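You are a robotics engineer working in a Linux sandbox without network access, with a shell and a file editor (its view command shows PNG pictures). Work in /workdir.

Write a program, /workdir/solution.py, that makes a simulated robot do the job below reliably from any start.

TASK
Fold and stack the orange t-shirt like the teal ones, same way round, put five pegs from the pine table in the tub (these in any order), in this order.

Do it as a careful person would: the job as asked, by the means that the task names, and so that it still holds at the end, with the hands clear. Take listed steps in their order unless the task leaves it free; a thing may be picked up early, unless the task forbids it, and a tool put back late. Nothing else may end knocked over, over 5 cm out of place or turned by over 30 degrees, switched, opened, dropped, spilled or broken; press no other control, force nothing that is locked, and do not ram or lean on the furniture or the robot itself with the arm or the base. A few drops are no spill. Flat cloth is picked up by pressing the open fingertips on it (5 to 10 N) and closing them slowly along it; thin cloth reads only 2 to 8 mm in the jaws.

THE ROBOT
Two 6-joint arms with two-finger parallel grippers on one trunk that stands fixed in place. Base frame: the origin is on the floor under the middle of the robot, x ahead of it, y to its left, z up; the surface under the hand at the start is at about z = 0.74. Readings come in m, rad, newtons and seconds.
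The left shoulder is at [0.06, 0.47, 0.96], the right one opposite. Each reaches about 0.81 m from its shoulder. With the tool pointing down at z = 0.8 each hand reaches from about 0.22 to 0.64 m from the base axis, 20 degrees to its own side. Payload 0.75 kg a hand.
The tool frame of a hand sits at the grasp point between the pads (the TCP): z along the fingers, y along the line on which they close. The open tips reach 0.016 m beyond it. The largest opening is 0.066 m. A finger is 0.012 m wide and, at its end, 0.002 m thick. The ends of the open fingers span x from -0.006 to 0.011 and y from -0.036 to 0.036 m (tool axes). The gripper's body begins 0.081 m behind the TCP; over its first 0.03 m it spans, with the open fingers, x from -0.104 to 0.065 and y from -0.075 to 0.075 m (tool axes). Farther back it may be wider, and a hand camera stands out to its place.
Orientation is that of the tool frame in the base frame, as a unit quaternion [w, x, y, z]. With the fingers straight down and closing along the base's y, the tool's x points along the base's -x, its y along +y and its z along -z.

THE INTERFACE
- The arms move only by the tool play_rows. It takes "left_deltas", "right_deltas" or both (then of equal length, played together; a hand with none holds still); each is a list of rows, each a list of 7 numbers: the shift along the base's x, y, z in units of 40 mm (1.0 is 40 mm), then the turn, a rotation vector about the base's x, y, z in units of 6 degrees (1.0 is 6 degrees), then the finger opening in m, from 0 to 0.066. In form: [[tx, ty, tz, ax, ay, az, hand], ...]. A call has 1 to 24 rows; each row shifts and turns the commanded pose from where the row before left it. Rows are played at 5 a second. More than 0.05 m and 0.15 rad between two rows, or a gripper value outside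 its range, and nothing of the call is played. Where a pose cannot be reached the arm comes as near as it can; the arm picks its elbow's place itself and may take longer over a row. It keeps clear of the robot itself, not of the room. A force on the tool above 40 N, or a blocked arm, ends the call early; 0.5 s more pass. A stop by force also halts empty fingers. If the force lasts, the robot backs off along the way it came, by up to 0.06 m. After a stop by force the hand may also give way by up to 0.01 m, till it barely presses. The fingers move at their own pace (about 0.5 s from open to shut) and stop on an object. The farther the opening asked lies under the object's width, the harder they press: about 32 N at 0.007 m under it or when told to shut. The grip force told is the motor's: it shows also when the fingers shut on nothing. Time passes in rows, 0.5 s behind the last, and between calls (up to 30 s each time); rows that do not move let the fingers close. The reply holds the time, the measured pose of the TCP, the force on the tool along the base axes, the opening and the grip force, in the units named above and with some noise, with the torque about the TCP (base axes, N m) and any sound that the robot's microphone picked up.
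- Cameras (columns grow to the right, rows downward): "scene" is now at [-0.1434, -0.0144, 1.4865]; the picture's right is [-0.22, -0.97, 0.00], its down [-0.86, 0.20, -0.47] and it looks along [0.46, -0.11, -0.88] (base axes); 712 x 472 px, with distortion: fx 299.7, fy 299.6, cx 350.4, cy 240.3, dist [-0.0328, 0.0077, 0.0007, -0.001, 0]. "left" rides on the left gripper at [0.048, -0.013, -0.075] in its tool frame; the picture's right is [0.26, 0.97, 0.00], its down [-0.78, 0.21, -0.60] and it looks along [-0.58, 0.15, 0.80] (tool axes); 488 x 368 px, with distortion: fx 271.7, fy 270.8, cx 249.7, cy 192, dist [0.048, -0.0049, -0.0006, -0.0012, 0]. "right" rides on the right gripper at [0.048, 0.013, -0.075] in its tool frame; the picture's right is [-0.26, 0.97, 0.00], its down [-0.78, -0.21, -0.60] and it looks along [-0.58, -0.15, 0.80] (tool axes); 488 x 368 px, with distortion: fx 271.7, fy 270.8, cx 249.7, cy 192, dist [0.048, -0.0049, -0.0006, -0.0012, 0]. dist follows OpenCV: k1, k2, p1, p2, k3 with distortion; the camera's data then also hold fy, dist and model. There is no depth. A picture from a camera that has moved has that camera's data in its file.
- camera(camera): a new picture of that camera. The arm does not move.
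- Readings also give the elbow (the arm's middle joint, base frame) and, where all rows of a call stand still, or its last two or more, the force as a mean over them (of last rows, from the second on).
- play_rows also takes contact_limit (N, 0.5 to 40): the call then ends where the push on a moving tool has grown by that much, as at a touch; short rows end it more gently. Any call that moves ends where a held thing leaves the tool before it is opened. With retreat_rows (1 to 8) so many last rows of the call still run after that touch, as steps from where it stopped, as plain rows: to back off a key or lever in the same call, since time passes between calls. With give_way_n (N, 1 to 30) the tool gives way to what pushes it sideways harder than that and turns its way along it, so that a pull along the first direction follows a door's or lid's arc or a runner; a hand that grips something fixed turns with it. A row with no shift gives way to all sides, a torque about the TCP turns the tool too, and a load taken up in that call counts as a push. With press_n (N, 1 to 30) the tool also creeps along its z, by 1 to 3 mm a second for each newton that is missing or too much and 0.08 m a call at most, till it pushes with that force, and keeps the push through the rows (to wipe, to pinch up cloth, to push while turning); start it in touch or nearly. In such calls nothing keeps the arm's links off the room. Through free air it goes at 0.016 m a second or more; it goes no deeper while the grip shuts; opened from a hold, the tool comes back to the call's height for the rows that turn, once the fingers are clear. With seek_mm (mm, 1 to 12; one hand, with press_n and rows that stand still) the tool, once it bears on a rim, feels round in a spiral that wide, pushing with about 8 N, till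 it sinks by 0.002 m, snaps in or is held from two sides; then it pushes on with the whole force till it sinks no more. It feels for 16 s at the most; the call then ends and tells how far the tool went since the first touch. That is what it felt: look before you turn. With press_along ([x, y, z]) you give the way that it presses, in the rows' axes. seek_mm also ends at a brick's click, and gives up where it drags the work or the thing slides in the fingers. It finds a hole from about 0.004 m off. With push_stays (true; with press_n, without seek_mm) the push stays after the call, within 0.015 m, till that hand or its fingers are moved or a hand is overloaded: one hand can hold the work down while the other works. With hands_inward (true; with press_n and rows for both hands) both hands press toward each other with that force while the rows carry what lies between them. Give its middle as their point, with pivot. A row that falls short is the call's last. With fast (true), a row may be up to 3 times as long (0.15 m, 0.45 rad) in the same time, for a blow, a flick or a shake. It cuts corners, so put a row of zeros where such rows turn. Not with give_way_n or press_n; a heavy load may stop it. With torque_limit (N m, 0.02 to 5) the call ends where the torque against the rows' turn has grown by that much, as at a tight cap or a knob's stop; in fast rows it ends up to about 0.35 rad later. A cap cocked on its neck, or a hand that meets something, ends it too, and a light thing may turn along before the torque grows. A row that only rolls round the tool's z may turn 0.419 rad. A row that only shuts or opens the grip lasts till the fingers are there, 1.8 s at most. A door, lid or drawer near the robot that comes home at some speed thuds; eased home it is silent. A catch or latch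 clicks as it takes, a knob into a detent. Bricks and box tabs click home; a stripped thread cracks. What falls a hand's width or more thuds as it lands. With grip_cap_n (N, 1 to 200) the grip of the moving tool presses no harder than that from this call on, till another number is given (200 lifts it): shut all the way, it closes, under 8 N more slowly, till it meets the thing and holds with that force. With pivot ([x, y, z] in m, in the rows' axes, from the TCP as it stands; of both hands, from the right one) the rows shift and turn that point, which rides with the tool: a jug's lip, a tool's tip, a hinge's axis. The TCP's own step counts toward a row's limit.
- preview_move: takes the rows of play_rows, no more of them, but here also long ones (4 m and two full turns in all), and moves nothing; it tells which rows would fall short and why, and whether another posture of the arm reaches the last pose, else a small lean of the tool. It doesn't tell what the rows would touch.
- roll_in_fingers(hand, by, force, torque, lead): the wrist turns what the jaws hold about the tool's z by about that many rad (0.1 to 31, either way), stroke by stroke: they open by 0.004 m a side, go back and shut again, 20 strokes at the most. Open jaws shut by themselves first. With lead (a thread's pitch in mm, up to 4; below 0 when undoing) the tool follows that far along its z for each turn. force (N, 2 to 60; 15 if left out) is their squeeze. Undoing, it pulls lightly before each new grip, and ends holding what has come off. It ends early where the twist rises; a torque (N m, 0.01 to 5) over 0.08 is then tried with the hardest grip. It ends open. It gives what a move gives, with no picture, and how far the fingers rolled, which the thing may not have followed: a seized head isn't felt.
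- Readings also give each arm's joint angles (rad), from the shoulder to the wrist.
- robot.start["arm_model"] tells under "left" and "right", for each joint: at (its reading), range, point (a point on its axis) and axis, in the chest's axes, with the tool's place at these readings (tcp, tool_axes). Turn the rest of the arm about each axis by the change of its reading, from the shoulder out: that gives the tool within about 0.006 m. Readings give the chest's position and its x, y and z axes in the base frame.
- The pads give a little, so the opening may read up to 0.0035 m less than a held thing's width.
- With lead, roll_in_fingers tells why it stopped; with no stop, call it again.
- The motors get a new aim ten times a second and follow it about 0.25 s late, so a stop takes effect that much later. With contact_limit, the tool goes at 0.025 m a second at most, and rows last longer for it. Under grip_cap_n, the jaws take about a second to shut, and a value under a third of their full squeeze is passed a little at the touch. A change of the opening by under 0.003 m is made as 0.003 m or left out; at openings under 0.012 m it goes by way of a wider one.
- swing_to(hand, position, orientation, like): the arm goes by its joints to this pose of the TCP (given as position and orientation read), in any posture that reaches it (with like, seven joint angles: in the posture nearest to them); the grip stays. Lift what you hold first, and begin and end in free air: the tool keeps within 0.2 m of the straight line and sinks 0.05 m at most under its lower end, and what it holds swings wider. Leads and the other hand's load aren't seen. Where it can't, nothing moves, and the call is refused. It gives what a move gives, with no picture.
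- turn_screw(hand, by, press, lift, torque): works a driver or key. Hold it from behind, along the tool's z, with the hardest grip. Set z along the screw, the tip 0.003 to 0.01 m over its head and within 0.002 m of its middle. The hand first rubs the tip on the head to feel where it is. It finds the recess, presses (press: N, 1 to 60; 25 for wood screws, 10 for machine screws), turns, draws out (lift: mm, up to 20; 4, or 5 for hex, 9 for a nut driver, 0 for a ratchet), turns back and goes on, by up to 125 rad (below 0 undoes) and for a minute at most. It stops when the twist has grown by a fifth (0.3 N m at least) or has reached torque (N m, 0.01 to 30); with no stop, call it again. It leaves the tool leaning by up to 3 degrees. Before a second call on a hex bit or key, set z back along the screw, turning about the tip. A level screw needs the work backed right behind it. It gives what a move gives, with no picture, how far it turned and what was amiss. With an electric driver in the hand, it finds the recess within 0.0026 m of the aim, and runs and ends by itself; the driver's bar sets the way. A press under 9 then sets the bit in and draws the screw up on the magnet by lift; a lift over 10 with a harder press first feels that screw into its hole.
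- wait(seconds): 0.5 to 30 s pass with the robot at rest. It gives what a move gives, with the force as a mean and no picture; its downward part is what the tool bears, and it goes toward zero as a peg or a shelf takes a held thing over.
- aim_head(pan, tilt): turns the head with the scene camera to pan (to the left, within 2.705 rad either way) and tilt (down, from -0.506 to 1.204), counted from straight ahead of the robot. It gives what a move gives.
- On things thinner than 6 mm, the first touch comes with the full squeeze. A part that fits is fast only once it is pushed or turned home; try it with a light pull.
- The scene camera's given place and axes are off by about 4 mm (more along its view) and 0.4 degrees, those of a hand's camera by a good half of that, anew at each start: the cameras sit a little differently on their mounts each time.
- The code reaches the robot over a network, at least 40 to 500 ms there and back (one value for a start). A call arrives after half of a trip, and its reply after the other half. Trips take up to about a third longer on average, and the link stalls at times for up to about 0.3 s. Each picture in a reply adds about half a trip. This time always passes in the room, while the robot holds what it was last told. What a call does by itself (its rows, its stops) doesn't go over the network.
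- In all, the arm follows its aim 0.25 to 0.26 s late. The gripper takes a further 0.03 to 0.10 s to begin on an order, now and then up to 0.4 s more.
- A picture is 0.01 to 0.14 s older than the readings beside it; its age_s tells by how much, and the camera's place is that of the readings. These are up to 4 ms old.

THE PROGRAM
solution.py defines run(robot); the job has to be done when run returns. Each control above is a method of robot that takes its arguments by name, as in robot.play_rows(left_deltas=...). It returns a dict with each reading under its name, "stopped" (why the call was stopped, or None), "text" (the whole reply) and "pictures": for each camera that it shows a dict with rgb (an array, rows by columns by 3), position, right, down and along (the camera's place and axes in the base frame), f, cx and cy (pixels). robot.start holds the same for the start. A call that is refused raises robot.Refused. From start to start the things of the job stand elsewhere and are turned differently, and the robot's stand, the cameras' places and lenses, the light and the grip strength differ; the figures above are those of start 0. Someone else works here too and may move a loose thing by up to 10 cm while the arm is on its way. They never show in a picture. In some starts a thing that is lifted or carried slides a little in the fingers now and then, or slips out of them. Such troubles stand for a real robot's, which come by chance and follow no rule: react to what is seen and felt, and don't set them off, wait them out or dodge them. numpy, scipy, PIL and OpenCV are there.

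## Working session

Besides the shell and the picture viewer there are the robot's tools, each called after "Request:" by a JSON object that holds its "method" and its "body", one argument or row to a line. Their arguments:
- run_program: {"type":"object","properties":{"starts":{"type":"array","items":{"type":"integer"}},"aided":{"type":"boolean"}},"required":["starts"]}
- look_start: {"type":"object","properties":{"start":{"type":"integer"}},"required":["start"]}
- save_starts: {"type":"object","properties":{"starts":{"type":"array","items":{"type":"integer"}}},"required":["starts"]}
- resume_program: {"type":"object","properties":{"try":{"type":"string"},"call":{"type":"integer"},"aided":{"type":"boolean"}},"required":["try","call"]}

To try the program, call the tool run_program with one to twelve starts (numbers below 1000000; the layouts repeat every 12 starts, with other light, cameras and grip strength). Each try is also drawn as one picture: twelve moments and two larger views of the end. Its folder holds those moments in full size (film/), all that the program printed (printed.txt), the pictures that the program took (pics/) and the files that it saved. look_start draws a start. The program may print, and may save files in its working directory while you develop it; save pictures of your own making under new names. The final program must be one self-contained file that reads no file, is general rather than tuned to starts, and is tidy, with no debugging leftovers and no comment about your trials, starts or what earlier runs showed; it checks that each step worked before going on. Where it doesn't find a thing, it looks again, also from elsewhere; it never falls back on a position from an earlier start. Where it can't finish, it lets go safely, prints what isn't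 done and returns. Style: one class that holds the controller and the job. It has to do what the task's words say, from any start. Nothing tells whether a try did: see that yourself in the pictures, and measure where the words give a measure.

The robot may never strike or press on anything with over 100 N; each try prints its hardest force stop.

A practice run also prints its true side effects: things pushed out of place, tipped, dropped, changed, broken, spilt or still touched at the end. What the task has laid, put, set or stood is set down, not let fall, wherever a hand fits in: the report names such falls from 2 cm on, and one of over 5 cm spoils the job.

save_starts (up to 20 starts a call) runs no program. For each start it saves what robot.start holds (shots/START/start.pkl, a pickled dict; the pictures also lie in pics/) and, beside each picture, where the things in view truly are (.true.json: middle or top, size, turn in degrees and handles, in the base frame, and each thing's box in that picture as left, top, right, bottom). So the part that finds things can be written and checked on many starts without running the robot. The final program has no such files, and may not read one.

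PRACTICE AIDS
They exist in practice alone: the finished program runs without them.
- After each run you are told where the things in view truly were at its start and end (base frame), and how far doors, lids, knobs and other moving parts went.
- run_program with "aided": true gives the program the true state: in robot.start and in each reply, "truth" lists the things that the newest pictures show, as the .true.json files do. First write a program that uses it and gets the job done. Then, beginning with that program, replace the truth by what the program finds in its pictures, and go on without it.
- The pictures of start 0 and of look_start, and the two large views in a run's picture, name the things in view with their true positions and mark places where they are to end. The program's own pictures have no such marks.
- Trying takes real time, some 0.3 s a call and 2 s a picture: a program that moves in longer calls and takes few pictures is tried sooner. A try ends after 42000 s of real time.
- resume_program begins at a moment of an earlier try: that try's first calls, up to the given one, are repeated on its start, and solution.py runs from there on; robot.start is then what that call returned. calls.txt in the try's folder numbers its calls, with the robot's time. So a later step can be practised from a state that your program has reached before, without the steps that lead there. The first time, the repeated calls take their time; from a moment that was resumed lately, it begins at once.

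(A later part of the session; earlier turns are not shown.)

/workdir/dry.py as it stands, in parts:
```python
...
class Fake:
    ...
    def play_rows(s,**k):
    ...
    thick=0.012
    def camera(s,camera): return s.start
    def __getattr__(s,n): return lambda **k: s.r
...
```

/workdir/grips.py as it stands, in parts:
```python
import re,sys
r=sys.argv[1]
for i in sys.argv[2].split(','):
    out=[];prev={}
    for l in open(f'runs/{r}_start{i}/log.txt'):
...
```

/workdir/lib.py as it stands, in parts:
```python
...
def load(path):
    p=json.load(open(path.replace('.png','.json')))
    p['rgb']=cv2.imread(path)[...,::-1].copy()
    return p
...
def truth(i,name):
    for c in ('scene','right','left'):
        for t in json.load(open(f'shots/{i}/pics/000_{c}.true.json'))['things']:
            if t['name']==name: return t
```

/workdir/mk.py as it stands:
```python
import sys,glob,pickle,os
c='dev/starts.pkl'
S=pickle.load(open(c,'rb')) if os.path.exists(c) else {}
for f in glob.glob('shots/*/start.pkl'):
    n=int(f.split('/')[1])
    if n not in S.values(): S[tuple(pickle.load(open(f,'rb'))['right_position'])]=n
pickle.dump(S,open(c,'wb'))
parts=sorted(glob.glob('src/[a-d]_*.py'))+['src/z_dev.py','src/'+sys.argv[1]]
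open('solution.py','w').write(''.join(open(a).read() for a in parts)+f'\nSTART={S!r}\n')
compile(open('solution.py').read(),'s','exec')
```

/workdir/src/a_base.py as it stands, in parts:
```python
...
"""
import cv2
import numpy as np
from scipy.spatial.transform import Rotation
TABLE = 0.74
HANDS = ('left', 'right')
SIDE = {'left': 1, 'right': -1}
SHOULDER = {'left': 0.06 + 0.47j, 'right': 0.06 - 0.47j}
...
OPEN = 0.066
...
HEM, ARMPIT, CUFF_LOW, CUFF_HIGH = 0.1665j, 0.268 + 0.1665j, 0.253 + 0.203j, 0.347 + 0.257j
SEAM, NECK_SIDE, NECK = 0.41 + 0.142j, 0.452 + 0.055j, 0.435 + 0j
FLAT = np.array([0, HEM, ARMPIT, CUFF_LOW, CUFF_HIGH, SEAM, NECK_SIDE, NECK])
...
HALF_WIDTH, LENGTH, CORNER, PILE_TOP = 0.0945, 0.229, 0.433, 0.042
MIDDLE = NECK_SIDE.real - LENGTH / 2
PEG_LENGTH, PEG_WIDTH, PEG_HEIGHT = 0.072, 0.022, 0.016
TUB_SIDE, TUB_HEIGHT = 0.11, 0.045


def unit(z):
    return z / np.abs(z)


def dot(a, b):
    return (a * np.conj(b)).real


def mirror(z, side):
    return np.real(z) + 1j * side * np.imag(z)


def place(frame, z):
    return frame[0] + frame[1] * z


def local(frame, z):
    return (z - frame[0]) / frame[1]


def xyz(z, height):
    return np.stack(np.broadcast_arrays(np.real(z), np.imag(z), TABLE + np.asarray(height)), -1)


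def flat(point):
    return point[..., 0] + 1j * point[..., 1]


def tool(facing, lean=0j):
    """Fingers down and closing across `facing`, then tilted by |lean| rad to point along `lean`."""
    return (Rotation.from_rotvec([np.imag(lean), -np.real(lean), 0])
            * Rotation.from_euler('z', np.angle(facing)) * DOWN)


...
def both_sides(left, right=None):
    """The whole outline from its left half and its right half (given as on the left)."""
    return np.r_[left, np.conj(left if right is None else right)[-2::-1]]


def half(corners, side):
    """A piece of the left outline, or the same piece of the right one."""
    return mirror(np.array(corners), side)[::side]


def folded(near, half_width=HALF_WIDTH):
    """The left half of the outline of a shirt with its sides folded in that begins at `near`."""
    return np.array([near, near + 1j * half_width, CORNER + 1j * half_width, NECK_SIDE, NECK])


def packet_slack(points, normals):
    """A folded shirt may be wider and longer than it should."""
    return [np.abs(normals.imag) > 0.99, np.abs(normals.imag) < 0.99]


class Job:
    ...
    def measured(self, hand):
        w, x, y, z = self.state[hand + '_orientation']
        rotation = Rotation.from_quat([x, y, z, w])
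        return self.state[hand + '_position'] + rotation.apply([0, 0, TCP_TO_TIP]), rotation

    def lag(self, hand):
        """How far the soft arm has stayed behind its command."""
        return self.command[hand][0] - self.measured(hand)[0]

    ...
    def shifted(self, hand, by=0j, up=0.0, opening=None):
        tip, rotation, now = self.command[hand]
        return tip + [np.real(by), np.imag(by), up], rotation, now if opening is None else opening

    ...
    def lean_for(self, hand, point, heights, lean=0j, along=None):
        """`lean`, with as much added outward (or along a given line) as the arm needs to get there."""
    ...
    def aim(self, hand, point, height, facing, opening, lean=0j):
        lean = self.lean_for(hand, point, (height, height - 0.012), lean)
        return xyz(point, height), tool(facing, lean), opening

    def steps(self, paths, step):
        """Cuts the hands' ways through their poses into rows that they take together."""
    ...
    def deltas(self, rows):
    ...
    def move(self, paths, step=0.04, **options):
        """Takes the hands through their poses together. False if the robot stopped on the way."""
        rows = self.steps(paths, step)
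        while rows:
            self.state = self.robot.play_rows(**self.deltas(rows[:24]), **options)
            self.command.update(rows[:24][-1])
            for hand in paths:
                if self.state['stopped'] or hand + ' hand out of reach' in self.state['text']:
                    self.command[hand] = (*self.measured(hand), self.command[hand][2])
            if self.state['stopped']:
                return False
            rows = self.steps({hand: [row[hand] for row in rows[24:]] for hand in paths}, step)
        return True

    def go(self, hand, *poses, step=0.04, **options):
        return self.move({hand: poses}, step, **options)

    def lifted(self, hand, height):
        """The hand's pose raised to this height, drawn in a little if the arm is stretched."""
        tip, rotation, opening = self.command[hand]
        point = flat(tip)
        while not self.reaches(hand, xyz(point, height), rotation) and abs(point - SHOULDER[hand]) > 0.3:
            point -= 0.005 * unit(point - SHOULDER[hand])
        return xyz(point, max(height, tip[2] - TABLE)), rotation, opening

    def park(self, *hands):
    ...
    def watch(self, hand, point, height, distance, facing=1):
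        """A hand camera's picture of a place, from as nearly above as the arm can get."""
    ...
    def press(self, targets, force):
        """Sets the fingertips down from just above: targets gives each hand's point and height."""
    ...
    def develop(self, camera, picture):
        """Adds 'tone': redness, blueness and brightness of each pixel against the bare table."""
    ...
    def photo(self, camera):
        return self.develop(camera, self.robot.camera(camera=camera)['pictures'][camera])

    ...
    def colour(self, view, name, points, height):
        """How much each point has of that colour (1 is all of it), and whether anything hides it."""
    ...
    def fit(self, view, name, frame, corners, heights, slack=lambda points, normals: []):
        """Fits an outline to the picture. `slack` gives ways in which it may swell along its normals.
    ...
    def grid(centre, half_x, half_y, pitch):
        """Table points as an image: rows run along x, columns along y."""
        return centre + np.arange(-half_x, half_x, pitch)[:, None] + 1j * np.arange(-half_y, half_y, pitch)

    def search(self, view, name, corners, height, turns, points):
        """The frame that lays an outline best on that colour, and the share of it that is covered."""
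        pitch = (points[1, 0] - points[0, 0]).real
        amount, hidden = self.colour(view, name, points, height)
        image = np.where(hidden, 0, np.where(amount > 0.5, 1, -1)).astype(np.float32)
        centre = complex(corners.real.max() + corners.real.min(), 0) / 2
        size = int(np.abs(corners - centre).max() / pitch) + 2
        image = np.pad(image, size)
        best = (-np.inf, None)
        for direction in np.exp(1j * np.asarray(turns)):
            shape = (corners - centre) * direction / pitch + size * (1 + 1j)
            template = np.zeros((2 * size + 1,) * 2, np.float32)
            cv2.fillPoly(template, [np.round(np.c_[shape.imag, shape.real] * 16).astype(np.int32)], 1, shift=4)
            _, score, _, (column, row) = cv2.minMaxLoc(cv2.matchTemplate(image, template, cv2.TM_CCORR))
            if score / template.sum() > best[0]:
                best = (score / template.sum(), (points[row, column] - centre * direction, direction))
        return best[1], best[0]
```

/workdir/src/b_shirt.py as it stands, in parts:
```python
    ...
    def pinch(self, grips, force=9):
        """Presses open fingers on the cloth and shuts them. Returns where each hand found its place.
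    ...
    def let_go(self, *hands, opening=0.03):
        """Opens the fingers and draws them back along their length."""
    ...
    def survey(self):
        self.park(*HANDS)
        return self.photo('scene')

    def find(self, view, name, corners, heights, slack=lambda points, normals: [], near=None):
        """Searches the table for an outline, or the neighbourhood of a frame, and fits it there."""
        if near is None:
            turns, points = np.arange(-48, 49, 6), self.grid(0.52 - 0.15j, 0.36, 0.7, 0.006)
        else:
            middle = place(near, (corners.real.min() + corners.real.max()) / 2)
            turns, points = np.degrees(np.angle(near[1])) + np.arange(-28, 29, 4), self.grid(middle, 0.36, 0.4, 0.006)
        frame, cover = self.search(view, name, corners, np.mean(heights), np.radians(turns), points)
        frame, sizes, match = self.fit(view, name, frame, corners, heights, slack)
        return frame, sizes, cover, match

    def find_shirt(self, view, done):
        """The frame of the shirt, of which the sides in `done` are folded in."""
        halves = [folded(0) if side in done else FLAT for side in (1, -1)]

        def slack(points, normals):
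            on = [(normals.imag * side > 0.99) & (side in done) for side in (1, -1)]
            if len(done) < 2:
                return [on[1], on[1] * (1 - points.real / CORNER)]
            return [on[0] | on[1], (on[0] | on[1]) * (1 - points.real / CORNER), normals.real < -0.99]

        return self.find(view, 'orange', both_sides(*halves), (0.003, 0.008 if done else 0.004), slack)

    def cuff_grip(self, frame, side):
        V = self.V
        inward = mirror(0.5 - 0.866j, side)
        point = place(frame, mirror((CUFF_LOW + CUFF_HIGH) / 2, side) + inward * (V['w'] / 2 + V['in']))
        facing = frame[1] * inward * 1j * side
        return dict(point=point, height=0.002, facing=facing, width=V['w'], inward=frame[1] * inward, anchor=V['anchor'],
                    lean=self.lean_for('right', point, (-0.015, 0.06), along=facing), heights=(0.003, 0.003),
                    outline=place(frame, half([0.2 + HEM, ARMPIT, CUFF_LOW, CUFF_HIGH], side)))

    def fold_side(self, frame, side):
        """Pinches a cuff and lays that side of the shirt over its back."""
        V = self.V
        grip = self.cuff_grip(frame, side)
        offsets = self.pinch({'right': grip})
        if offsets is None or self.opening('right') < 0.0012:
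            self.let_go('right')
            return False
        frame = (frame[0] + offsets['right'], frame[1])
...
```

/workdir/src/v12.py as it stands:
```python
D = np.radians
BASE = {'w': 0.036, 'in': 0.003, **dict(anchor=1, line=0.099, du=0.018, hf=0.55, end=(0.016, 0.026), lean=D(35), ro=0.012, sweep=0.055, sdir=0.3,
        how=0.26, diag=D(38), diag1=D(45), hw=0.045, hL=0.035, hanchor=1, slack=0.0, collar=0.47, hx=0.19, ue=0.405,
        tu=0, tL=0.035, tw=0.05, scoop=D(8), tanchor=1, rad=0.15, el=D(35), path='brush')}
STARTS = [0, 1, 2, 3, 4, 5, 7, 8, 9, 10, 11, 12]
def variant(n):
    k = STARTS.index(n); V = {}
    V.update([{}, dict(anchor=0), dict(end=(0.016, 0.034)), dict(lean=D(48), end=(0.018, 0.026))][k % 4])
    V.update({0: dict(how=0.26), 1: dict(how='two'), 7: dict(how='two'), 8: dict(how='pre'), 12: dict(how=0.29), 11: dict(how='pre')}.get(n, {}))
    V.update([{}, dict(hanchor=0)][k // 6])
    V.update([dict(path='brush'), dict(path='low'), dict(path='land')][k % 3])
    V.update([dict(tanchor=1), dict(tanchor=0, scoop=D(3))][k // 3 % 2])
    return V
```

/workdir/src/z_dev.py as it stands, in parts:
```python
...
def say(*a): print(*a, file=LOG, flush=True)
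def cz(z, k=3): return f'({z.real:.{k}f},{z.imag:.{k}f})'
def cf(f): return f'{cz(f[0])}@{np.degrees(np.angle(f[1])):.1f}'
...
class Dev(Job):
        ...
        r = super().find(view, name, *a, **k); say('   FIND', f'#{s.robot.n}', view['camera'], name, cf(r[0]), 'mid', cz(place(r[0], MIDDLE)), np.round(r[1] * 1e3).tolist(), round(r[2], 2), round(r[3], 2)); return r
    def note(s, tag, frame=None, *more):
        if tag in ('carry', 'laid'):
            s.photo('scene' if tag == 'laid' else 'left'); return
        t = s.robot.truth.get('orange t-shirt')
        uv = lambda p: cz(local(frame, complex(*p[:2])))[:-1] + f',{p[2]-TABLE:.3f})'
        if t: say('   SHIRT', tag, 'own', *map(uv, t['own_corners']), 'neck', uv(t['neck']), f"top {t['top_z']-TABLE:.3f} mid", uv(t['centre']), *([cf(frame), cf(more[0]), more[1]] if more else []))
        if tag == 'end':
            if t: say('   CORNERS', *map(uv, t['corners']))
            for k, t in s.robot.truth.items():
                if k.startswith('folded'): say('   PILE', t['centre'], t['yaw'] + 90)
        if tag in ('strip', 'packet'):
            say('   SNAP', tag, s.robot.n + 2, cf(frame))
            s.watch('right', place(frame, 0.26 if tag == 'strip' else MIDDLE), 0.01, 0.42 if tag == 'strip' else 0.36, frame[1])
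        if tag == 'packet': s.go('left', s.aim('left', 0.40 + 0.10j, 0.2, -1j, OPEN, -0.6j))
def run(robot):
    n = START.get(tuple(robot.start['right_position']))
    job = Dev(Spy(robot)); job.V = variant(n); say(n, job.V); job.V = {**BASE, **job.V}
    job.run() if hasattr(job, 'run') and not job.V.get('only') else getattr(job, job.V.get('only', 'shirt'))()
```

```bash
cd /workdir && grep -n "def flip" -A32 dev/b4.py | cut -c1-240; cat runs/012_start7/log.txt | cut -c1-170 | sed -n '28,100p'
```

```text
97:def flip(s,V):
98-    h='right'; t=s.known['pile']; C=np.array(t['centre'][:2]); A=D(t['yaw']+90); U=unit(A); W=perp(U)
99-    P=lambda u,v,z: xyz(C+u*U+v*W,z)
100-    uf,vl,vr=measure(s); um=(uf+0.44)/2; w=V['tw']; L=V['tL']; H=V['H']; ln=V['pl']
101-    if V['T']==1:
102-        y=s.a+np.pi/2; vm=(vl+vr)/2; a=s.xy(uf+L-w/2,vm)
103-        s.pinch2({h:dict(p=a,R=orient(y),w=w,h0=0.005,poly=[[uf,-0.05],[uf,0.05]],ph=0.012)},hover=0.1,low=0.045)
104-        q=s.xy(uf+0.12,vm); hl=V['hl']; y1=A-np.pi/2; far=V['far']
105-        for seg in [[(xyz(a,0.03),None,0),(xyz(s.xy(uf+0.03,vm),0.12),None,0),(xyz(q,0.22),orient(y,-s.u*hl),0),(xyz(q,0.29),None,0)],
106-          [((xyz(q,0.29)+P(far,0,0.29))/2,orient((y+y1)/2,-unit((y+y1)/2-np.pi/2)*hl),0),(P(far,0,0.29),orient(y1,U*hl),0)],
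107-          [(P(far-0.02,0,0.25 if far<0.14 else 0.22),None,0),(P(0.04,0,0.18),None,0)],
108-          [(P(-0.05,0,0.12),orient(y1),0),(P(-0.105,0,0.07),orient(y1),0)]]:
109-            s.go(h,*seg,step=0.035,tag='carry'); s.look('left')
110-        return finish(s,C)
111-    a=s.xy(um,vl-L+w/2*np.cos(ln)); l0=s.lean_for(h,a,0.05,s.u,base=-s.v*ln)
112-    s.pinch2({h:dict(p=a,R=orient(s.a,l0),w=w,h0=(0.001 if ln else 0.006)+w/2*np.sin(ln),poly=[[uf+0.02,vl],[um+0.03,vl]],ph=0.018)},hover=0.1,low=0.045)
113-    a=s.ctip(h)[:2]; end=P(0,-0.08,0.068); via=P(0,0.2,0)
114-    pts=[(1-f)**2*a+2*f*(1-f)*via[:2]+f*f*end[:2] for f in np.linspace(0,1,200)]; S=np.r_[0,np.cumsum(np.linalg.norm(np.diff(pts,axis=0),axis=1))]; T=S[-1]
115-    way=[(xyz(a,0.02),None,0)]; n=int(T/0.03); H2=max(H,0.125)
116-    for k in range(1,n+1):
117-        d=T*k/n; p=pts[min(199,np.searchsorted(S,d))]; f=min(1,d/0.3)
118-        z=np.interp(d,[0,0.03,0.06,0.1,min(T-0.22,0.3),T-0.13,T],[0.02,0.6*H,0.85*H,H,H2,H2,0.068])
119-        way.append((xyz(p,z),orient(s.a+(A-s.a)*f,s.lean_for(h,p,z,base=(f-1)*s.v*ln+W*V['el']*f)),0))
120-    for i,j in ((0,n//4),(n//4,n//2),(n//2,3*n//4),(3*n//4,n+1)):
121-        s.go(h,*way[i:j],step=0.047,tag='carry'); s.look('left')
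122-    finish(s,C)
   FIND #22 scene orange (0.208,-0.300)@7.9 mid (0.542,-0.254) [-2.0, -17.0, -22.0] 0.67 0.91
   SHIRT side own (0.038,-0.049,0.006) (0.042,0.066,0.009) (0.382,-0.041,0.020) (0.392,0.031,0.011) neck (0.453,0.004,0.002) top 0.038 mid (0.258,0.001,0.008)
   SHIRT strip own (0.038,-0.049,0.006) (0.042,0.066,0.009) (0.382,-0.041,0.020) (0.392,0.031,0.011) neck (0.453,0.004,0.002) top 0.038 mid (0.258,0.001,0.008)
   SNAP strip 24 (0.208,-0.300)@7.9
watch     #23 t=40 r tip=[0.443,-0.279,0.329] lag=[0,0,0] L=23 F=[-24,-9,-14] o=65.5 g=0 
   !! right hand out of reach, approached as far as the arm can: row 8 (row 8: joint 5 at its end (1 is at the shoulder); short by 0.005 m and 0.0 rad)
slide     #25 t=43 r tip=[0.56,-0.25,0.043] lag=[5,-1,-2] L=8 F=[4,2,4] o=19.8 g=0 
press     #26 t=44 r tip=[0.563,-0.249,0.009] lag=[4,-2,-9] L=9 F=[-17,-7,14] o=20.0 g=1 
slide     #27 t=46 r tip=[0.596,-0.17,0.009] lag=[1,5,-9] L=9 F=[-23,-14,9] o=20.0 g=1 
slide     #28 t=47 r tip=[0.586,-0.172,0.041] lag=[11,6,29] L=5 F=[-2,-1,-8] o=19.8 g=0 
slide     #29 t=50 r tip=[0.355,-0.266,0.05] lag=[2,0,-9] L=1 F=[3,2,6] o=19.8 g=0 
press     #30 t=51 r tip=[0.356,-0.265,0.003] lag=[2,-1,-9] L=1 F=[2,2,8] o=19.8 g=0 
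slide     #31 t=53 r tip=[0.338,-0.204,0.003] lag=[1,3,-8] L=0 F=[-7,-11,11] o=19.8 g=0 
slide     #32 t=54 r tip=[0.329,-0.207,0.058] lag=[10,6,12] L=2 F=[-1,-2,-9] o=19.8 g=0 
park      #33 t=58 l tip=[0.262,0.48,0.285] lag=[-2,0,-5] L=0 F=[10,-1,6] o=66.1 g=0 
park      #33 t=58 r tip=[0.256,-0.477,0.279] lag=[4,-3,1] L=1 F=[2,1,-9] o=66.1 g=0 
   FIND #34 scene orange (0.236,-0.228)@9.2 mid (0.570,-0.174) [-3.0, -17.0, -18.0] 0.65 0.93
   SHIRT slid own (0.034,-0.049,0.006) (0.040,0.067,0.007) (0.381,-0.042,0.019) (0.391,0.032,0.012) neck (0.453,0.004,0.002) top 0.033 mid (0.257,-0.000,0.008)
pinch     #35 t=63 l tip=[0.255,-0.153,0.031] lag=[1,-8,3] L=48 F=[-11,23,6] o=45.0 g=0 
pinch     #35 t=63 r tip=[0.274,-0.286,0.043] lag=[2,1,-9] L=25 F=[4,1,5] o=45.0 g=0 
   PEEK #36 left orange (-6.5,-7.7)
   PEEK #37 right orange (6.6,6.0)
pinch     #38 t=64 l tip=[0.248,-0.161,0.027] lag=[1,-8,3] L=48 F=[-11,22,8] o=45.0 g=0 
pinch     #38 t=64 r tip=[0.276,-0.282,0.035] lag=[7,2,-5] L=26 F=[-8,-6,6] o=45.0 g=0 
press     #39 t=65 l tip=[0.253,-0.176,0.02] lag=[-3,2,-22] L=50 F=[-10,20,19] o=44.6 g=0 
press     #39 t=65 r tip=[0.284,-0.276,0.011] lag=[5,-1,-15] L=26 F=[-14,-8,32] o=43.7 g=0 
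press     #40 t=66 r tip=[0.284,-0.276,0.011] lag=[5,-1,-11] L=26 F=[-12,-8,27] o=43.7 g=0 
press     #41 t=66 r tip=[0.283,-0.276,0.011] lag=[5,-1,-8] L=26 F=[-10,-5,17] o=44.5 g=0 
pinch     #42 t=72 l tip=[0.256,-0.178,0.02] lag=[-6,4,-22] L=51 F=[-7,17,16] o=3.1 g=32 
pinch     #42 t=72 r tip=[0.285,-0.276,0.011] lag=[4,-1,-8] L=26 F=[-8,-3,13] o=4.1 g=10 
fold_hem  #43 t=75 l tip=[0.181,-0.182,0.204] lag=[0,0,30] L=38 F=[-2,6,-8] o=2.9 g=32 
fold_hem  #43 t=75 r tip=[0.194,-0.291,0.23] lag=[4,2,3] L=24 F=[2,1,-10] o=4.0 g=9 
fold_hem  #44 t=77 l tip=[0.31,-0.157,0.096] lag=[5,-3,4] L=27 F=[-12,28,1] o=2.5 g=32 
fold_hem  #44 t=77 r tip=[0.323,-0.267,0.102] lag=[8,0,-2] L=22 F=[-11,-4,2] o=4.0 g=10 
   SHIRT collar own (0.284,-0.047,0.089) (0.269,0.061,0.073) (0.368,-0.082,0.018) (0.384,-0.007,0.012) neck (0.445,-0.037,0.002) top 0.114 mid (0.294,-0.026,0.020) (0.037
fold_hem  #46 t=78 l tip=[0.376,-0.18,0.062] lag=[5,-3,3] L=41 F=[-10,19,4] o=2.5 g=32 
fold_hem  #46 t=78 r tip=[0.388,-0.288,0.067] lag=[10,-2,-2] L=22 F=[-13,-2,3] o=4.0 g=9 
   PEEK #47 left orange (0.1,-1.4)
   PEEK #48 right orange (5.4,-5.6)
fold_hem  #49 t=80 l tip=[0.424,-0.175,0.025] lag=[6,0,1] L=48 F=[-7,9,6] o=2.5 g=32 
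fold_hem  #49 t=80 r tip=[0.439,-0.28,0.028] lag=[9,-3,-2] L=22 F=[-15,-3,4] o=4.0 g=9 
let_go    #50 t=81 l tip=[0.426,-0.176,0.025] lag=[4,0,1] L=49 F=[1,-1,5] o=24.7 g=0 
let_go    #50 t=81 r tip=[0.439,-0.28,0.027] lag=[8,-3,-1] L=22 F=[-11,-3,4] o=24.8 g=0 
let_go    #51 t=82 l tip=[0.403,-0.131,0.036] lag=[6,-4,30] L=47 F=[13,-21,-8] o=24.7 g=0 
let_go    #51 t=82 r tip=[0.438,-0.304,0.068] lag=[13,-1,13] L=22 F=[-2,0,-8] o=24.8 g=0 
park      #52 t=86 l tip=[0.257,0.477,0.278] lag=[3,3,2] L=1 F=[0,0,-10] o=65.7 g=0 
park      #52 t=86 r tip=[0.26,-0.478,0.279] lag=[0,-2,1] L=1 F=[5,2,-2] o=65.7 g=0 
   FIND #53 scene orange (0.049,-0.323)@17.1 mid (0.371,-0.224) [-7.0, 3.0] 0.86 0.9
   FIND #53 scene teal (0.020,-0.599)@-8.2 mid (0.354,-0.646) [-7.0, -8.0] 0.9 0.69
   SHIRT packet own (0.391,-0.048,0.026) (0.364,0.058,0.020) (0.389,-0.054,0.009) (0.401,0.024,0.011) neck (0.462,-0.006,0.002) top 0.043 mid (0.332,-0.003,0.013)
   SNAP packet 55 (0.049,-0.323)@17.1
watch     #54 t=88 r tip=[0.372,-0.224,0.266] lag=[2,0,0] L=28 F=[-17,-10,-7] o=65.7 g=0 
note      #56 t=91 l tip=[0.399,0.104,0.2] lag=[1,-4,0] L=34 F=[-13,9,-2] o=65.7 g=0 
watch     #57 t=94 r tip=[0.353,-0.64,0.318] lag=[2,-7,0] L=28 F=[-16,8,-9] o=65.7 g=0 
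   FIND #58 right teal (0.036,-0.602)@-4.4 mid (0.372,-0.628) [-7.0, -6.0] 0.76 0.82
pinch     #59 t=98 r tip=[0.346,-0.149,0.057] lag=[3,-1,-5] L=8 F=[2,2,6] o=49.7 g=0 
   PEEK #60 right orange (0.5,-1.5)
press     #61 t=100 r tip=[0.348,-0.149,0.005] lag=[3,-3,-10] L=8 F=[1,3,14] o=49.7 g=0 
pinch     #62 t=102 r tip=[0.356,-0.166,0.006] lag=[3,-9,-8] L=7 F=[6,15,12] o=7.7 g=13 
turn_onto #63 t=103 r tip=[0.354,-0.175,0.008] lag=[5,0,7] L=8 F=[9,12,-4] o=7.4 g=12 
turn_onto #64 t=105 r tip=[0.399,-0.316,0.158] lag=[4,-3,7] L=2 F=[12,5,-5] o=7.0 g=12 
turn_onto #66 t=108 r tip=[0.376,-0.475,0.214] lag=[2,-3,-4] L=35 F=[2,0,4] o=6.8 g=11 
turn_onto #68 t=110 r tip=[0.346,-0.658,0.129] lag=[4,-8,-4] L=36 F=[-9,11,2] o=6.8 g=11 
turn_onto #70 t=111 r tip=[0.339,-0.712,0.071] lag=[4,-9,-3] L=36 F=[-8,13,4] o=6.8 g=11 
let_go    #72 t=112 r tip=[0.339,-0.715,0.07] lag=[4,-6,-2] L=36 F=[-8,14,3] o=34.9 g=0 
let_go    #73 t=114 r tip=[0.334,-0.746,0.109] lag=[4,-9,8] L=37 F=[-3,8,-4] o=34.9 g=0 
park      #74 t=117 l tip=[0.258,0.478,0.28] lag=[2,2,0] L=1 F=[1,0,-10] o=65.7 g=0 
park      #74 t=117 r tip=[0.257,-0.48,0.277] lag=[3,0,3] L=1 F=[2,0,-8] o=65.9 g=0 
   FIND #75 scene orange (0.012,-0.567)@-6.1 mid (0.347,-0.603) [24.0, -3.0] 0.81 0.44
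watch     #76 t=119 r tip=[0.352,-0.642,0.318] lag=[4,-5,1] L=28 F=[-14,9,-8] o=65.9 g=0 
   FIND #77 right orange (0.027,-0.574)@-6.4 mid (0.362,-0.612) [13.0, -1.0] 0.75 0.55
   SHIRT end own (0.399,0.118,0.002) (0.352,-0.062,0.047) (0.370,0.063,0.047) (0.405,0.102,0.034) neck (0.444,0.022,0.043) top 0.083 mid (0.325,0.029,0.049)
   CORNERS (0.435,-0.075,0.057) (0.420,0.145,0.021) (0.238,0.108,0.034) (0.223,-0.064,0.059)
```

```bash
cd /workdir && cp src/b_shirt.py dev/b_shirt_S.py && python3 - <<'E'
s=open('src/a_base.py').read()
s=s.replace('import cv2\n','import re\n\nimport cv2\n',1)
old=s[s.index("        rows = self.steps(paths, step)\n        while rows:"):s.index("    def go(self")]
new='''        rows = self.steps(paths, step)
        while rows:
            self.state = self.robot.play_rows(**self.deltas(rows[:24]), **options)
            short = dict(re.findall(r'(left|right) hand out of reach\\D*(\\d+)', self.state['text']))
            played = min(24, len(rows), *map(int, short.values()))
            self.command.update(rows[played - 1])
            for hand in paths if self.state['stopped'] else short:
                self.command[hand] = (*self.measured(hand), self.command[hand][2])
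            if self.state['stopped']:
                return False
            rows = self.steps({hand: [row[hand] for row in rows[played:]] for hand in paths}, step)
        return True

    def settle(self, *hands):
        """Makes up for the lag, so that the hands come to where they were sent."""
        self.move({hand: [(self.command[hand][0] + np.clip(self.lag(hand), -0.03, 0.03), *self.command[hand][1:])]
                   for hand in hands})

    def possible(self, hand, *poses):
        """Whether the arm gets through these poses, clear of the robot's own body."""
        return 'fall short' not in self.robot.preview_move(**self.deltas([{hand: pose} for pose in poses]))['text']

'''
s=s.replace(old,new)
old=s[s.index("    def search(self"):]
new='''    def mask(self, view, name, points, height):
        """1 where the points have that colour, -1 where they have another, 0 where they are hidden."""
        amount, hidden = self.colour(view, name, points, height)
        return np.where(hidden, 0, np.where(amount > 0.5, 1, -1)).astype(np.float32)

    @staticmethod
    def search(mask, points, corners, turns, rim=0):
        """The frame that lays an outline best on the mask, and how well (1 at best).

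        Colour within `rim` pixels around the outline counts against it.
        """
        pitch = (points[1, 0] - points[0, 0]).real
        centre = complex(corners.real.max() + corners.real.min(), 0) / 2
        size = int(np.abs(corners - centre).max() / pitch) + rim + 2
        inside, outside = np.pad(mask, size), np.pad(np.maximum(mask, 0), size)
        best = (-np.inf, None)
        for direction in np.exp(1j * np.asarray(turns)):
            shape = (corners - centre) * direction / pitch + size * (1 + 1j)
            template = np.zeros((2 * size + 1,) * 2, np.float32)
            cv2.fillPoly(template, [np.round(np.c_[shape.imag, shape.real] * 16).astype(np.int32)], 1, shift=4)
            scores = cv2.matchTemplate(inside, template, cv2.TM_CCORR)
            if rim:
                ring = cv2.dilate(template, np.ones((2 * rim + 1,) * 2)) - template
                scores -= cv2.matchTemplate(outside, ring, cv2.TM_CCORR)
            _, score, _, (column, row) = cv2.minMaxLoc(scores / template.sum())
            if score > best[0]:
                best = (score, (points[row, column] - centre * direction, direction))
        return best[1], best[0]
'''
s=s.replace(old,new)
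s=s.replace("TUB_SIDE, TUB_HEIGHT = 0.11, 0.045\n","TUB_SIDE, TUB_HEIGHT = 0.11, 0.045\nTUB = TUB_SIDE / 2 * np.array([-1 + 1j, 1 + 1j, 1 - 1j, -1 - 1j, -1 + 1j])\n")
open('src/a_base.py','w').write(s)
E
cat > src/c_pegs.py <<'E'

    # ------------------------------------------------------------------ the pegs

    def find_pegs(self, view, centre=0.52 + 0.1j, half_x=0.36, half_y=0.75, pitch=0.002):
        """The frames of the pegs that the picture shows around a place, the nearest to it first."""
        points = self.grid(centre, half_x, half_y, pitch)
        mask = (self.mask(view, 'blue', points, PEG_HEIGHT * 0.6) > 0).astype(np.uint8)
        mask = cv2.morphologyEx(mask, cv2.MORPH_CLOSE, np.ones((int(0.006 / pitch),) * 2))
        count, labels = cv2.connectedComponents(mask)
        pegs = []
        for blob in (points[labels == k] for k in range(1, count)):
            if not 0.0004 < len(blob) * pitch ** 2 < 0.007:
                continue
            direction = np.sqrt(unit(((blob - blob.mean()) ** 2).sum()))
            own = local((blob.mean(), direction), blob)
            low, high = np.percentile(own.real, [1, 99])
            if high - low > 0.4 * PEG_LENGTH:
                pegs.append((blob.mean() + direction * (low + high) / 2, direction))
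        return sorted(pegs, key=lambda peg: abs(peg[0] - centre))

    def find_tub(self, view, centre=0.52 + 0.1j, half_x=0.36, half_y=0.75):
        points = self.grid(centre, half_x, half_y, 0.005)
        frame, cover = self.search(self.mask(view, 'white', points, TUB_HEIGHT / 2), points, 1.15 * TUB,
                                   np.radians(np.arange(0, 90, 10)), 6)
        frame, _, match = self.fit(view, 'white', frame, TUB, (0.0, TUB_HEIGHT))
        return frame, cover, match
E
cat > t1.py <<'E'
import pickle,glob,json,numpy as np,types
src=open('src/a_base.py').read()+open('src/c_pegs.py').read(); g={}; exec(src,g)
for f in sorted(glob.glob('runs/012_start*/pics/003_scene.png')):
    from lib import load
    n=int(f.split('start')[1].split('/')[0]); st=pickle.load(open(f'shots/{n}/start.pkl','rb'))
    j=g['Job'](types.SimpleNamespace(start=st)); v=j.develop('scene',load(f))
    T={}
    for c in ('scene','left','right'):
        for t in json.load(open(f'shots/{n}/pics/000_{c}.true.json'))['things']: T[(t['name'],tuple(t.get('centre') or t.get('top')))]=t
    P=[(complex(*k[1][:2]),t['yaw']) for k,t in T.items() if k[0]=='peg']; tub=[(complex(*k[1][:2]),t['yaw']) for k,t in T.items() if 'tub' in k[0]]
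    out=[]
    for p,d in j.find_pegs(v):
        q,y=min(P,key=lambda t:abs(t[0]-p)); out.append(f'{abs(q-p)*1e3:.0f}mm/{(np.degrees(np.angle(d))-y+90)%180-90:.0f}' if abs(q-p)<0.05 else f'?{p:.2f}')
    fr,c,m=j.find_tub(v)
    print(n,out,'tub',np.round((fr[0]-tub[0][0])*1e3),round((np.degrees(np.angle(fr[1]))-tub[0][1]+45)%90-45),round(c,2),round(m,2))
E
python3 t1.py
```

```text
0 ['8mm/1', '7mm/1', '7mm/-1', '7mm/4', '8mm/5'] tub (4+11j) 0 0.75 1.0
1 ['12mm/-0', '12mm/2', '10mm/3', '11mm/1', '10mm/0'] tub (17+3j) 0 0.63 1.0
10 ['3mm/1', '2mm/2', '4mm/-0', '2mm/2', '6mm/2'] tub (2+3j) -1 0.6 0.97
11 ['8mm/0', '9mm/2', '6mm/-2', '5mm/-5', '7mm/0'] tub (9+9j) 0 0.76 0.92
12 ['10mm/0', '8mm/0', '9mm/-3', '7mm/5', '9mm/5'] tub (8+9j) 1 0.75 0.83
2 ['6mm/3', '5mm/1', '3mm/2', '4mm/-1', '5mm/1'] tub (-3+1j) 1 0.79 0.86
3 ['1mm/-0', '2mm/2', '4mm/4', '2mm/2', '6mm/1'] tub (6+4j) -1 0.63 1.0
4 ['14mm/-1', '12mm/1', '15mm/-2', '11mm/-3', '20mm/2'] tub (19-3j) 0 0.63 1.0
5 ['17mm/-0', '13mm/-3', '10mm/-0', '11mm/2', '6mm/-0'] tub (13+1j) 1 0.66 0.94
7 ['8mm/-3', '3mm/6', '4mm/0', '2mm/-2', '1mm/1'] tub (-5-3j) 1 0.76 0.92
8 ['16mm/-1', '15mm/0', '10mm/-1', '10mm/2', '9mm/-4'] tub (17+2j) -1 0.6 1.0
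9 ['5mm/-2', '7mm/2', '3mm/2', '4mm/-1', '7mm/1'] tub (-2-6j) -1 0.8 0.83
```

```bash
cd /workdir && python3 - <<'E'
s=open('src/a_base.py').read()
s=s.replace("MIDDLE = NECK_SIDE.real - LENGTH / 2\n","CREASE, MIDDLE = NECK_SIDE.real - LENGTH, NECK_SIDE.real - LENGTH / 2\n# The left half of the outline with the hem folded up, and with that side folded in too.\nHALVED = np.r_[CREASE, CREASE + HEM, FLAT[2:]]\nPACKET = np.array([CREASE, CREASE + 1j * HALF_WIDTH, CORNER + 1j * HALF_WIDTH, NECK_SIDE, NECK])\n")
a=s.index("def folded("); b=s.index("def packet_slack"); s=s[:a]+s[b:]
open('src/a_base.py','w').write(s)

s=open('src/b_shirt.py').read()
head=s[:s.index("    def find(self")]
s=head+'''    def find(self, view, name, corners, heights, slack=lambda points, normals: [], near=None):
        """Searches the table for an outline, or the neighbourhood of a frame, and fits it there."""
        if near is None:
            turns, points = np.arange(-48, 49, 6), self.grid(0.52 - 0.15j, 0.36, 0.7, 0.006)
        else:
            middle = place(near, (corners.real.min() + corners.real.max()) / 2)
            turns, points = np.degrees(np.angle(near[1])) + np.arange(-28, 29, 4), self.grid(middle, 0.36, 0.4, 0.006)
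        frame, cover = self.search(self.mask(view, name, points, np.mean(heights)), points, corners, np.radians(turns))
        frame, sizes, match = self.fit(view, name, frame, corners, heights, slack)
        return frame, sizes, cover, match

    def find_shirt(self, view, folds, near=None):
        """The frame of the shirt after that many of its folds: hem, left side, right side."""
        left, right = [(FLAT, FLAT), (HALVED, HALVED), (PACKET, HALVED), (PACKET, PACKET)][folds]

        def slack(points, normals):
            crease = (normals.real < -0.99) * (folds > 0)
            sides = [(normals.imag * side > 0.99) * (folds > needed) for side, needed in ((1, 1), (-1, 2))]
            return [crease, crease * points.imag / HALF_WIDTH, *sides]

        return self.find(view, 'orange', both_sides(left, right), (0.003 + 0.002 * folds, 0.004 + 0.004 * folds), slack, near)

    def find_pile(self, view, near=None):
        return self.find(view, 'teal', both_sides(PACKET), (0.008, 0.034), packet_slack, near)

    def hem_grip(self, frame, hand):
        """A pinch at a corner of the hem, as near to it as the robot's body lets the hand come."""
        V, side = self.V, SIDE[hand]
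        facing = frame[1] * -1j * side * np.exp(-1j * side * V['diag'])
        inward = facing * 1j * side
        for up in np.arange(0, 0.05, 0.005):
            point = place(frame, mirror(HEM + up + V['hin'], side)) + inward * V['hw'] / 2
            lean = self.lean_for(hand, point, (-0.015, 0.07), V['hlean'] * facing, along=facing)
            if self.possible(hand, *[(xyz(point - 0.006, h), tool(facing, lean), V['hw']) for h in (0.15, -0.012)]):
                break
        self.note(f'hem {hand} up {up}')
        return dict(point=point, height=0.002, facing=facing, width=V['hw'], inward=inward, anchor=0, lean=lean,
                    heights=(0.003, 0.003), outline=place(frame, half([HEM - 0.07j, HEM, HEM + 0.08], side)))

    def drawn_in(self, frame):
        """Where the shirt has to lie for the left hand to reach its shoulder."""
        origin, direction = frame
        origin += direction * (self.V['collar'] - place(frame, NECK).real) / direction.real
        while abs(origin + direction * (0.4 + 0.15j) - SHOULDER['left']) > self.V['lr']:
            origin += 0.005j * direction
        return origin, direction

    def fold_hem(self, frame):
        """Both hands take the hem, draw the shirt nearer and lay the hem on the shoulders."""
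        V = self.V
        grips = {hand: self.hem_grip(frame, hand) for hand in HANDS}
        offsets = self.pinch(grips)
        if offsets is None or min(map(self.opening, HANDS)) < 0.0008:
            self.let_go(*HANDS)
            return None
        held = {hand: local(frame, grip['point']) for hand, grip in grips.items()}

        def both(frame, u, height, f):
            poses = {}
            for hand, grip in grips.items():
                side = SIDE[hand]
                along = u + (held[hand].real - 0.02) * (1 - 2 * f)
                point = place(frame, along + 1j * (held[hand].imag + side * V['taut']))
                poses[hand] = self.aim(hand, point, height, grip['facing'] * np.exp(1j * side * f * V['yaw']), 0,
                                       grip['lean'] * (1 - f))
            return poses

        def carry(*stops):
            return self.move({hand: [stop[hand] for stop in stops] for hand in HANDS}, 0.03)

        goal = self.drawn_in(frame)
        back = (V['hx'] - goal[0].real) / goal[1].real
        top = np.interp(V['collar'] - V['hx'], [0.22, 0.25, 0.305, 0.33], [0.28, 0.25, 0.22, 0.2])
        first = {hand: (xyz(flat(self.command[hand][0]), 0.03), self.command[hand][1], 0) for hand in HANDS}
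        good = carry(first, both(goal, back + 0.01, 0.11, 0), both(goal, back, top, 0))
        self.settle(*HANDS)
        frame = self.note('top', goal)
        good = good and carry(both(frame, 0.215, 0.19, 0.5), both(frame, 0.29, 0.12, 1), both(frame, 0.34, 0.08, 1))
        self.note('mid', frame)
        good = good and carry(both(frame, V['ue'], 0.026, 1))
        self.settle(*HANDS)
        self.let_go(*HANDS, opening=0.025)
        return frame

    def cuff_grip(self, frame, side):
        V = self.V
        inward = mirror(0.5 - 0.866j, side)
        point = place(frame, mirror(CUFF_LOW + V['at'][side > 0] * (CUFF_HIGH - CUFF_LOW), side) + inward * (V['w'] / 2 + V['in']))
        facing = frame[1] * inward * 1j * side
        return dict(point=point, height=0.002, facing=facing, width=V['w'], inward=frame[1] * inward, anchor=1,
                    lean=self.lean_for('right', point, (-0.015, 0.06), along=facing), heights=(0.003, 0.003),
                    outline=place(frame, half([ARMPIT, CUFF_LOW, CUFF_HIGH, (CUFF_HIGH + SEAM) / 2], side)))

    def fold_side(self, frame, side):
        """Pinches a cuff and lays that side of the shirt over its back."""
        V = self.V
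        grip = self.cuff_grip(frame, side)
        offsets = self.pinch({'right': grip})
        if offsets is None or self.opening('right') < 0.0012:
            self.let_go('right')
            return False
        line = V['line'][side > 0]
        held = local(frame, grip['point'] + offsets['right'] + grip['inward'] * grip['width'] / 2)
        goal = place(frame, np.conj(held) + 2j * side * line + V['du'])
        start, over = flat(self.command['right'][0]), -1j * side * frame[1]
        top, end = V['hf'] * (abs(held.imag) - line), V['end'][side > 0]
        turn = np.angle(frame[1] ** 2 / grip['facing'] ** 2)
        path = [(xyz(start, 0.012), self.command['right'][1], 0)]
        for f in np.linspace(0, 1, 12)[1:]:
            point = start + (goal - start) * (f / 2 + (1 - np.cos(np.pi * f)) / 4)
            height = 0.012 + (end - 0.012) * f + (top - (0.012 + end) / 2) * np.sin(np.pi * f)
            path.append(self.aim('right', point, height, grip['facing'] * np.exp(1j * turn * f), 0,
                                 grip['lean'] * (1 - f) - over * V['lean'] * f))
        carried = self.go('right', *path, step=0.047)
        self.go('right', self.shifted('right', up=0.7 * np.clip(self.lag('right')[2], -0.012, 0.012), opening=V['ro']))
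        sweep = V['sweep'] * over * np.exp(1j * side * V['sdir'])
        facing, height = grip['facing'] * np.exp(1j * turn), self.command['right'][0][2] - TABLE
        self.go('right', self.aim('right', goal + sweep, height + 0.004, facing, V['ro'], -over * V['lean']),
                self.aim('right', goal + 1.1 * sweep, height + 0.045, facing, V['ro'], -over * V['lean']), step=0.025)
        return carried

    def turn_onto_pile(self, frame, sizes, pile):
        """Takes the folded shirt by its left edge and turns it over, like a page, onto the pile."""
        V = self.V
        half_width = HALF_WIDTH + sizes[2]
        right = -1j * frame[1]
        point = place(frame, MIDDLE + V['tu'] + 1j * (half_width - V['tL'] + V['tw'] / 2))
        grip = dict(point=point, height=0.003 + V['tw'] / 2 * np.sin(V['scoop']), facing=frame[1], width=V['tw'], inward=right,
                    anchor=V['tanchor'], lean=self.lean_for('right', point, (-0.015, 0.08), right * V['scoop'], frame[1]),
                    outline=place(frame, MIDDLE + np.array([-0.08, 0.05]) + 1j * half_width), heights=(0.008, 0.025))
        if self.pinch({'right': grip}, 11) is None:
            return False
        start = flat(self.command['right'][0])
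        self.go('right', (xyz(start, 0.015), self.command['right'][1], 0))

        def over_pile(across, height, lean):
            return self.aim('right', place(pile, MIDDLE + V['tu'] + 1j * across), height, pile[1], 0, 1j * pile[1] * lean)

        turning = [self.aim('right', start + right * V['rad'] * (1 - np.cos(a)), 0.015 + V['rad'] * np.sin(a), frame[1], 0,
                            grip['lean'] * np.cos(a)) for a in np.radians([18, 36, 54, 72, 90])]
        if V['path'] == 'low':
            stages = [[self.aim('right', start + right * d, h, frame[1], 0) for d, h in ((0.03, 0.06), (0.06, 0.085), (0.1, 0.1))],
                      [over_pile(0.2, 0.125, 0.3)], [over_pile(0.05, 0.125, V['el'])]]
        elif V['path'] == 'brush':
            stages = [turning, [over_pile(0.2, 0.18, 0.3), over_pile(0.13, 0.2, V['el'])],
                      [over_pile(0.08, 0.19, V['el']), over_pile(0.03, 0.17, V['el']), over_pile(-0.025, 0.125, V['el'])]]
        else:
            stages = [turning, [self.aim('right', start + right * V['rad'], 0.23, frame[1], 0), over_pile(0.1, 0.23, V['el'])],
                      [over_pile(0.08, 0.21, V['el']), over_pile(0.03, 0.185, V['el']), over_pile(-0.025, 0.135, V['el'])]]
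        for stage in stages:
            self.go('right', *stage, step=0.03)
            self.note('carry')
        self.go('right', over_pile(-0.08, 0.066, V['el']), step=0.03)
        self.let_go('right', opening=0.035)
        return True

    def shirt(self):
        self.state = self.robot.aim_head(pan=-0.2, tilt=0.92)
        view = self.survey()
        frame = self.find_shirt(view, 0)[0]
        if self.clear_pegs(view, frame):
            frame = self.find_shirt(self.survey(), 0)[0]
        self.note('start', frame)
        for _ in range(3):
            laid = self.fold_hem(frame)
            view = self.survey()
            if laid:
                break
            frame = self.find_shirt(view, 0)[0]
        else:
            return False
        frame, sizes, _, _ = self.find_shirt(view, 1, laid)
        self.note('halved', frame)
        for folds, side in ((2, 1), (3, -1)):
            for _ in range(3):
                if self.fold_side(frame, side):
                    break
                frame = self.find_shirt(self.survey(), folds - 1, frame)[0]
            view = self.survey()
            frame, sizes, _, _ = self.find_shirt(view, folds, frame)
            self.note('side' if folds == 2 else 'packet', frame)
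        pile = self.find_pile(view)[0]
        self.find_pile(self.watch('right', place(pile, MIDDLE), PILE_TOP, 0.38, pile[1]), pile)
        self.turn_onto_pile(frame, sizes, pile)
        self.find(self.survey(), 'orange', both_sides(PACKET), (0.05, 0.062), packet_slack, pile)
        self.find(self.watch('right', place(pile, MIDDLE), PILE_TOP, 0.38, pile[1]), 'orange', both_sides(PACKET), (0.05, 0.062), packet_slack, pile)
        self.note('end', pile)
'''
open('src/b_shirt.py','w').write(s)

open('src/c_pegs.py','a').write('''
    def take_peg(self, peg):
        """Picks up the peg at or near this frame with the left hand and lifts it. False if it didn't."""
        def over(height, opening):
            facing = peg[1] * np.sign(dot(peg[1], peg[0] - SHOULDER['left']))
            return xyz(peg[0], height), tool(facing, self.lean_for('left', peg[0], (-0.01, 0.06))), opening

        self.go('left', self.lifted('left', 0.12), over(0.12, OPEN), step=0.045)
        for _ in range(4):
            self.go('left', over(0.075, OPEN), over(0.05, OPEN))
            seen = self.find_pegs(self.photo('left'), peg[0], 0.15, 0.15, 0.001)
            self.note(f'peg {len(seen)} {seen and np.round((seen[0][0] - peg[0]) * 1000)}')
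            if not seen:
                return False
            moved, peg = abs(seen[0][0] - peg[0]), seen[0]
            if moved < 0.022:
                break
        tilt = abs(over(0, 0)[1].apply([0, 1, 0])[2])
        opening = 0.05 - 0.02 * tilt
        self.go('left', over(0.055, opening), over(0.032, opening))
        self.press({'left': (peg[0], tilt * opening / 2)}, 2)
        self.go('left', self.shifted('left', up=-0.4 * tilt * opening / 2, opening=0))
        gripped = self.holds_peg()
        self.go('left', self.shifted('left', up=0.03, opening=0 if gripped else opening), step=0.03)
        self.go('left', self.lifted('left', 0.1))
        return gripped and self.holds_peg()

    def holds_peg(self):
        return self.command['left'][2] == 0 and 0.005 < self.opening('left') < 0.03

    def set_peg(self, point, facing, height):
        """Lowers the peg from above a place till it touches or is nearly down, and lets go."""
        lean = self.lean_for('left', point, (0.0, 0.07))
        self.go('left', *[(xyz(point, h), tool(facing, lean), 0) for h in (0.085, height + 0.028)])
        self.go('left', (xyz(point, height) + self.lag('left'), tool(facing, lean), 0), contact_limit=7)
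        self.let_go('left', opening=self.opening('left') + 0.012)

    def clear_pegs(self, view, frame):
        """Sets aside the pegs that lie where the left sleeve will pass. Returns how many."""
        edge = CUFF_HIGH.imag + local(frame, self.drawn_in(frame)[0]).imag + 0.025
        for count in range(8):
            pegs = self.find_pegs(view)
            ends = [local(frame, place(peg, np.array([-0.5, 0.5]) * PEG_LENGTH)) for peg in pegs]
            near = [peg for peg, end in zip(pegs, ends) if ((end.imag < edge) & (end.real < 0.4)).any()]
            if not near:
                break
            spots = self.grid(0.41 + 0.3j, 0.13, 0.2, 0.01).ravel()
            spots = spots[(local(frame, spots).imag > edge + 0.07) & (abs(spots - SHOULDER['left']) < 0.55)]
            room = np.min([abs(spots - peg[0]) for peg in pegs] + [abs(spots - self.find_tub(view)[0][0]) - 0.07], axis=0)
            spot = spots[np.argmax(np.minimum(room, 0.12) - 0.02 * abs(spots - near[0][0]))]
            if self.take_peg(near[0]):
                self.set_peg(spot, unit(spot - SHOULDER['left']), 0.004)
            view = self.survey()
        return count

    def pegs(self):
        stored = 0
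        for _ in range(12):
            view = self.survey()
            tub = self.find_tub(view)[0]
            loose = [peg for peg in self.find_pegs(view) if max(abs(local(tub, peg[0]).real), abs(local(tub, peg[0]).imag)) > 0.065]
            if not loose:
                break
            if not self.take_peg(min(loose, key=lambda peg: abs(peg[0] - SHOULDER['left']))):
                continue
            outward = tub[1] * 1j ** round(np.angle((tub[0] - SHOULDER['left']) / tub[1]) / (np.pi / 2))
            facing = max(1j * outward, -1j * outward, key=lambda way: dot(way, tub[0] - SHOULDER['left']))
            self.go('left', self.aim('left', tub[0], 0.11, facing, 0), step=0.045)
            near, cover, match = self.find_tub(self.photo('left'), tub[0], 0.2, 0.2)
            self.note(f'tub {np.round((near[0] - tub[0]) * 1000)} {cover:.2f} {match:.2f}')
            if match > 0.3:
                tub = near
            slot = (0.028, 0.004, -0.018, 0.016, -0.006)[min(stored, 4)]
            self.set_peg(tub[0] + outward * slot, facing, 0.012)
            stored += 1

    def run(self):
        self.shirt()
        self.pegs()
''')

s=open('src/z_dev.py').read()
a=s.index("    def note("); b=s.index("def run(robot)")
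s=s[:a]+'''    def note(s, tag, frame=None, *more):
        if tag == 'carry': s.photo('left'); return
        if frame is None: say('   NOTE', f'#{s.robot.n}', tag); return
        if tag in ('top', 'mid'):
            say('   SNAP', tag, s.robot.n + 1, cf(frame))
            for c in ('scene', 'left', 'right'): s.photo(c)
        t = s.robot.truth.get('orange t-shirt')
        uv = lambda p: cz(local(frame, complex(*p[:2])))[:-1] + f',{p[2]-TABLE:.3f})'
        if t: say('   SHIRT', tag, 'own', *map(uv, t['own_corners']), 'neck', uv(t['neck']), f"top {t['top_z']-TABLE:.3f} mid", uv(t['centre']))
        if tag == 'top':
            if not t: return frame
            c = [complex(*p[:2]) for p in t['own_corners']]; d = unit(c[2] - c[3]) * -1j
            return complex(*t['neck'][:2]) - d * 0.437, d
        if tag == 'end':
            if t: say('   CORNERS', *map(uv, t['corners']))
            for k, t in s.robot.truth.items():
                if k.startswith('folded'): say('   PILE', t['centre'], t['yaw'] + 90)
        if tag in ('halved', 'packet'):
            say('   SNAP', tag, s.robot.n + 2, cf(frame))
            s.watch('right', place(frame, MIDDLE), 0.01, 0.44 if tag == 'halved' else 0.36, frame[1])
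        if tag == 'packet': s.go('left', s.aim('left', 0.40 + 0.10j, 0.2, -1j, OPEN, -0.6j))
'''+s[b:]
open('src/z_dev.py','w').write(s)
open('src/v13.py','w').write('''D = np.radians
BASE = {'w': 0.036, 'in': 0.003, **dict(at=(0.8, 0.65), line=(0.088, 0.1), du=0.004, hf=0.6, end=(0.038, 0.032), lean=D(35), ro=0.012, sweep=0.045, sdir=0.3,
        diag=D(45), hw=0.036, hin=0.007-0.007j, hlean=D(15), taut=0.0, yaw=D(70), collar=0.48, hx=0.19, ue=0.39, lr=0.66,
        tu=0.003, tL=0.04, tw=0.055, scoop=D(8), tanchor=1, rad=0.145, el=D(35), path='brush')}
STARTS = [0, 1, 2, 3, 4, 5, 7, 8, 9, 10, 11, 6]
def variant(n):
    k = STARTS.index(n); V = {}
    V.update([{}, dict(diag=D(15), hin=0.004-0.008j, yaw=D(30)), dict(yaw=0, hw=0.042), dict(diag=D(25), hin=0.004-0.008j, yaw=D(60), taut=0.006)][k % 4])
    V.update([dict(path='brush'), dict(path='low'), dict(path='land')][k % 3])
    V.update([{}, dict(tL=0.05, tw=0.064)][k // 6])
    return V
''')
s=open('dry.py').read()
s=s.replace("    def camera(s","    def preview_move(s,**k): return dict(text='every row is in reach')\n    def camera(s")
open('dry.py','w').write(s)
E
python3 mk.py v13.py && python3 dry.py 0,4,7 2>&1 | awk '{k=$2" "$(NF-1)" "$NF; if($1=="reach"){c[k]++; l[k]=$0} else {for(j in c) print c[j], l[j]; delete c; delete l; print}}' | grep -v Warn
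```

```text
80    reach left [ 0.297 -0.27   0.88 ] 0.629 park survey
44    reach left [ 0.403 -0.6    0.763] 0.976 go set_peg
44    reach left [ 0.389 -0.557  0.802] 0.929 let_go set_peg
138    reach left [ 0.372 -0.35   0.86 ] 0.771 go pegs
go pegs
4    reach left [ 0.403 -0.6    0.763] 0.976 go set_peg
4    reach left [ 0.389 -0.557  0.802] 0.929 let_go set_peg
5    reach left [ 0.407 -0.605  0.861] 0.98 go pegs
0 rows 1996
4 rows 1770
98    reach left [ 0.284 -0.271  0.882] 0.627 park survey
48    reach left [ 0.401 -0.659  0.763] 1.032 go set_peg
48    reach left [ 0.388 -0.616  0.802] 0.985 let_go set_peg
180    reach left [ 0.402 -0.665  0.861] 1.036 go pegs
7 rows 2273
```

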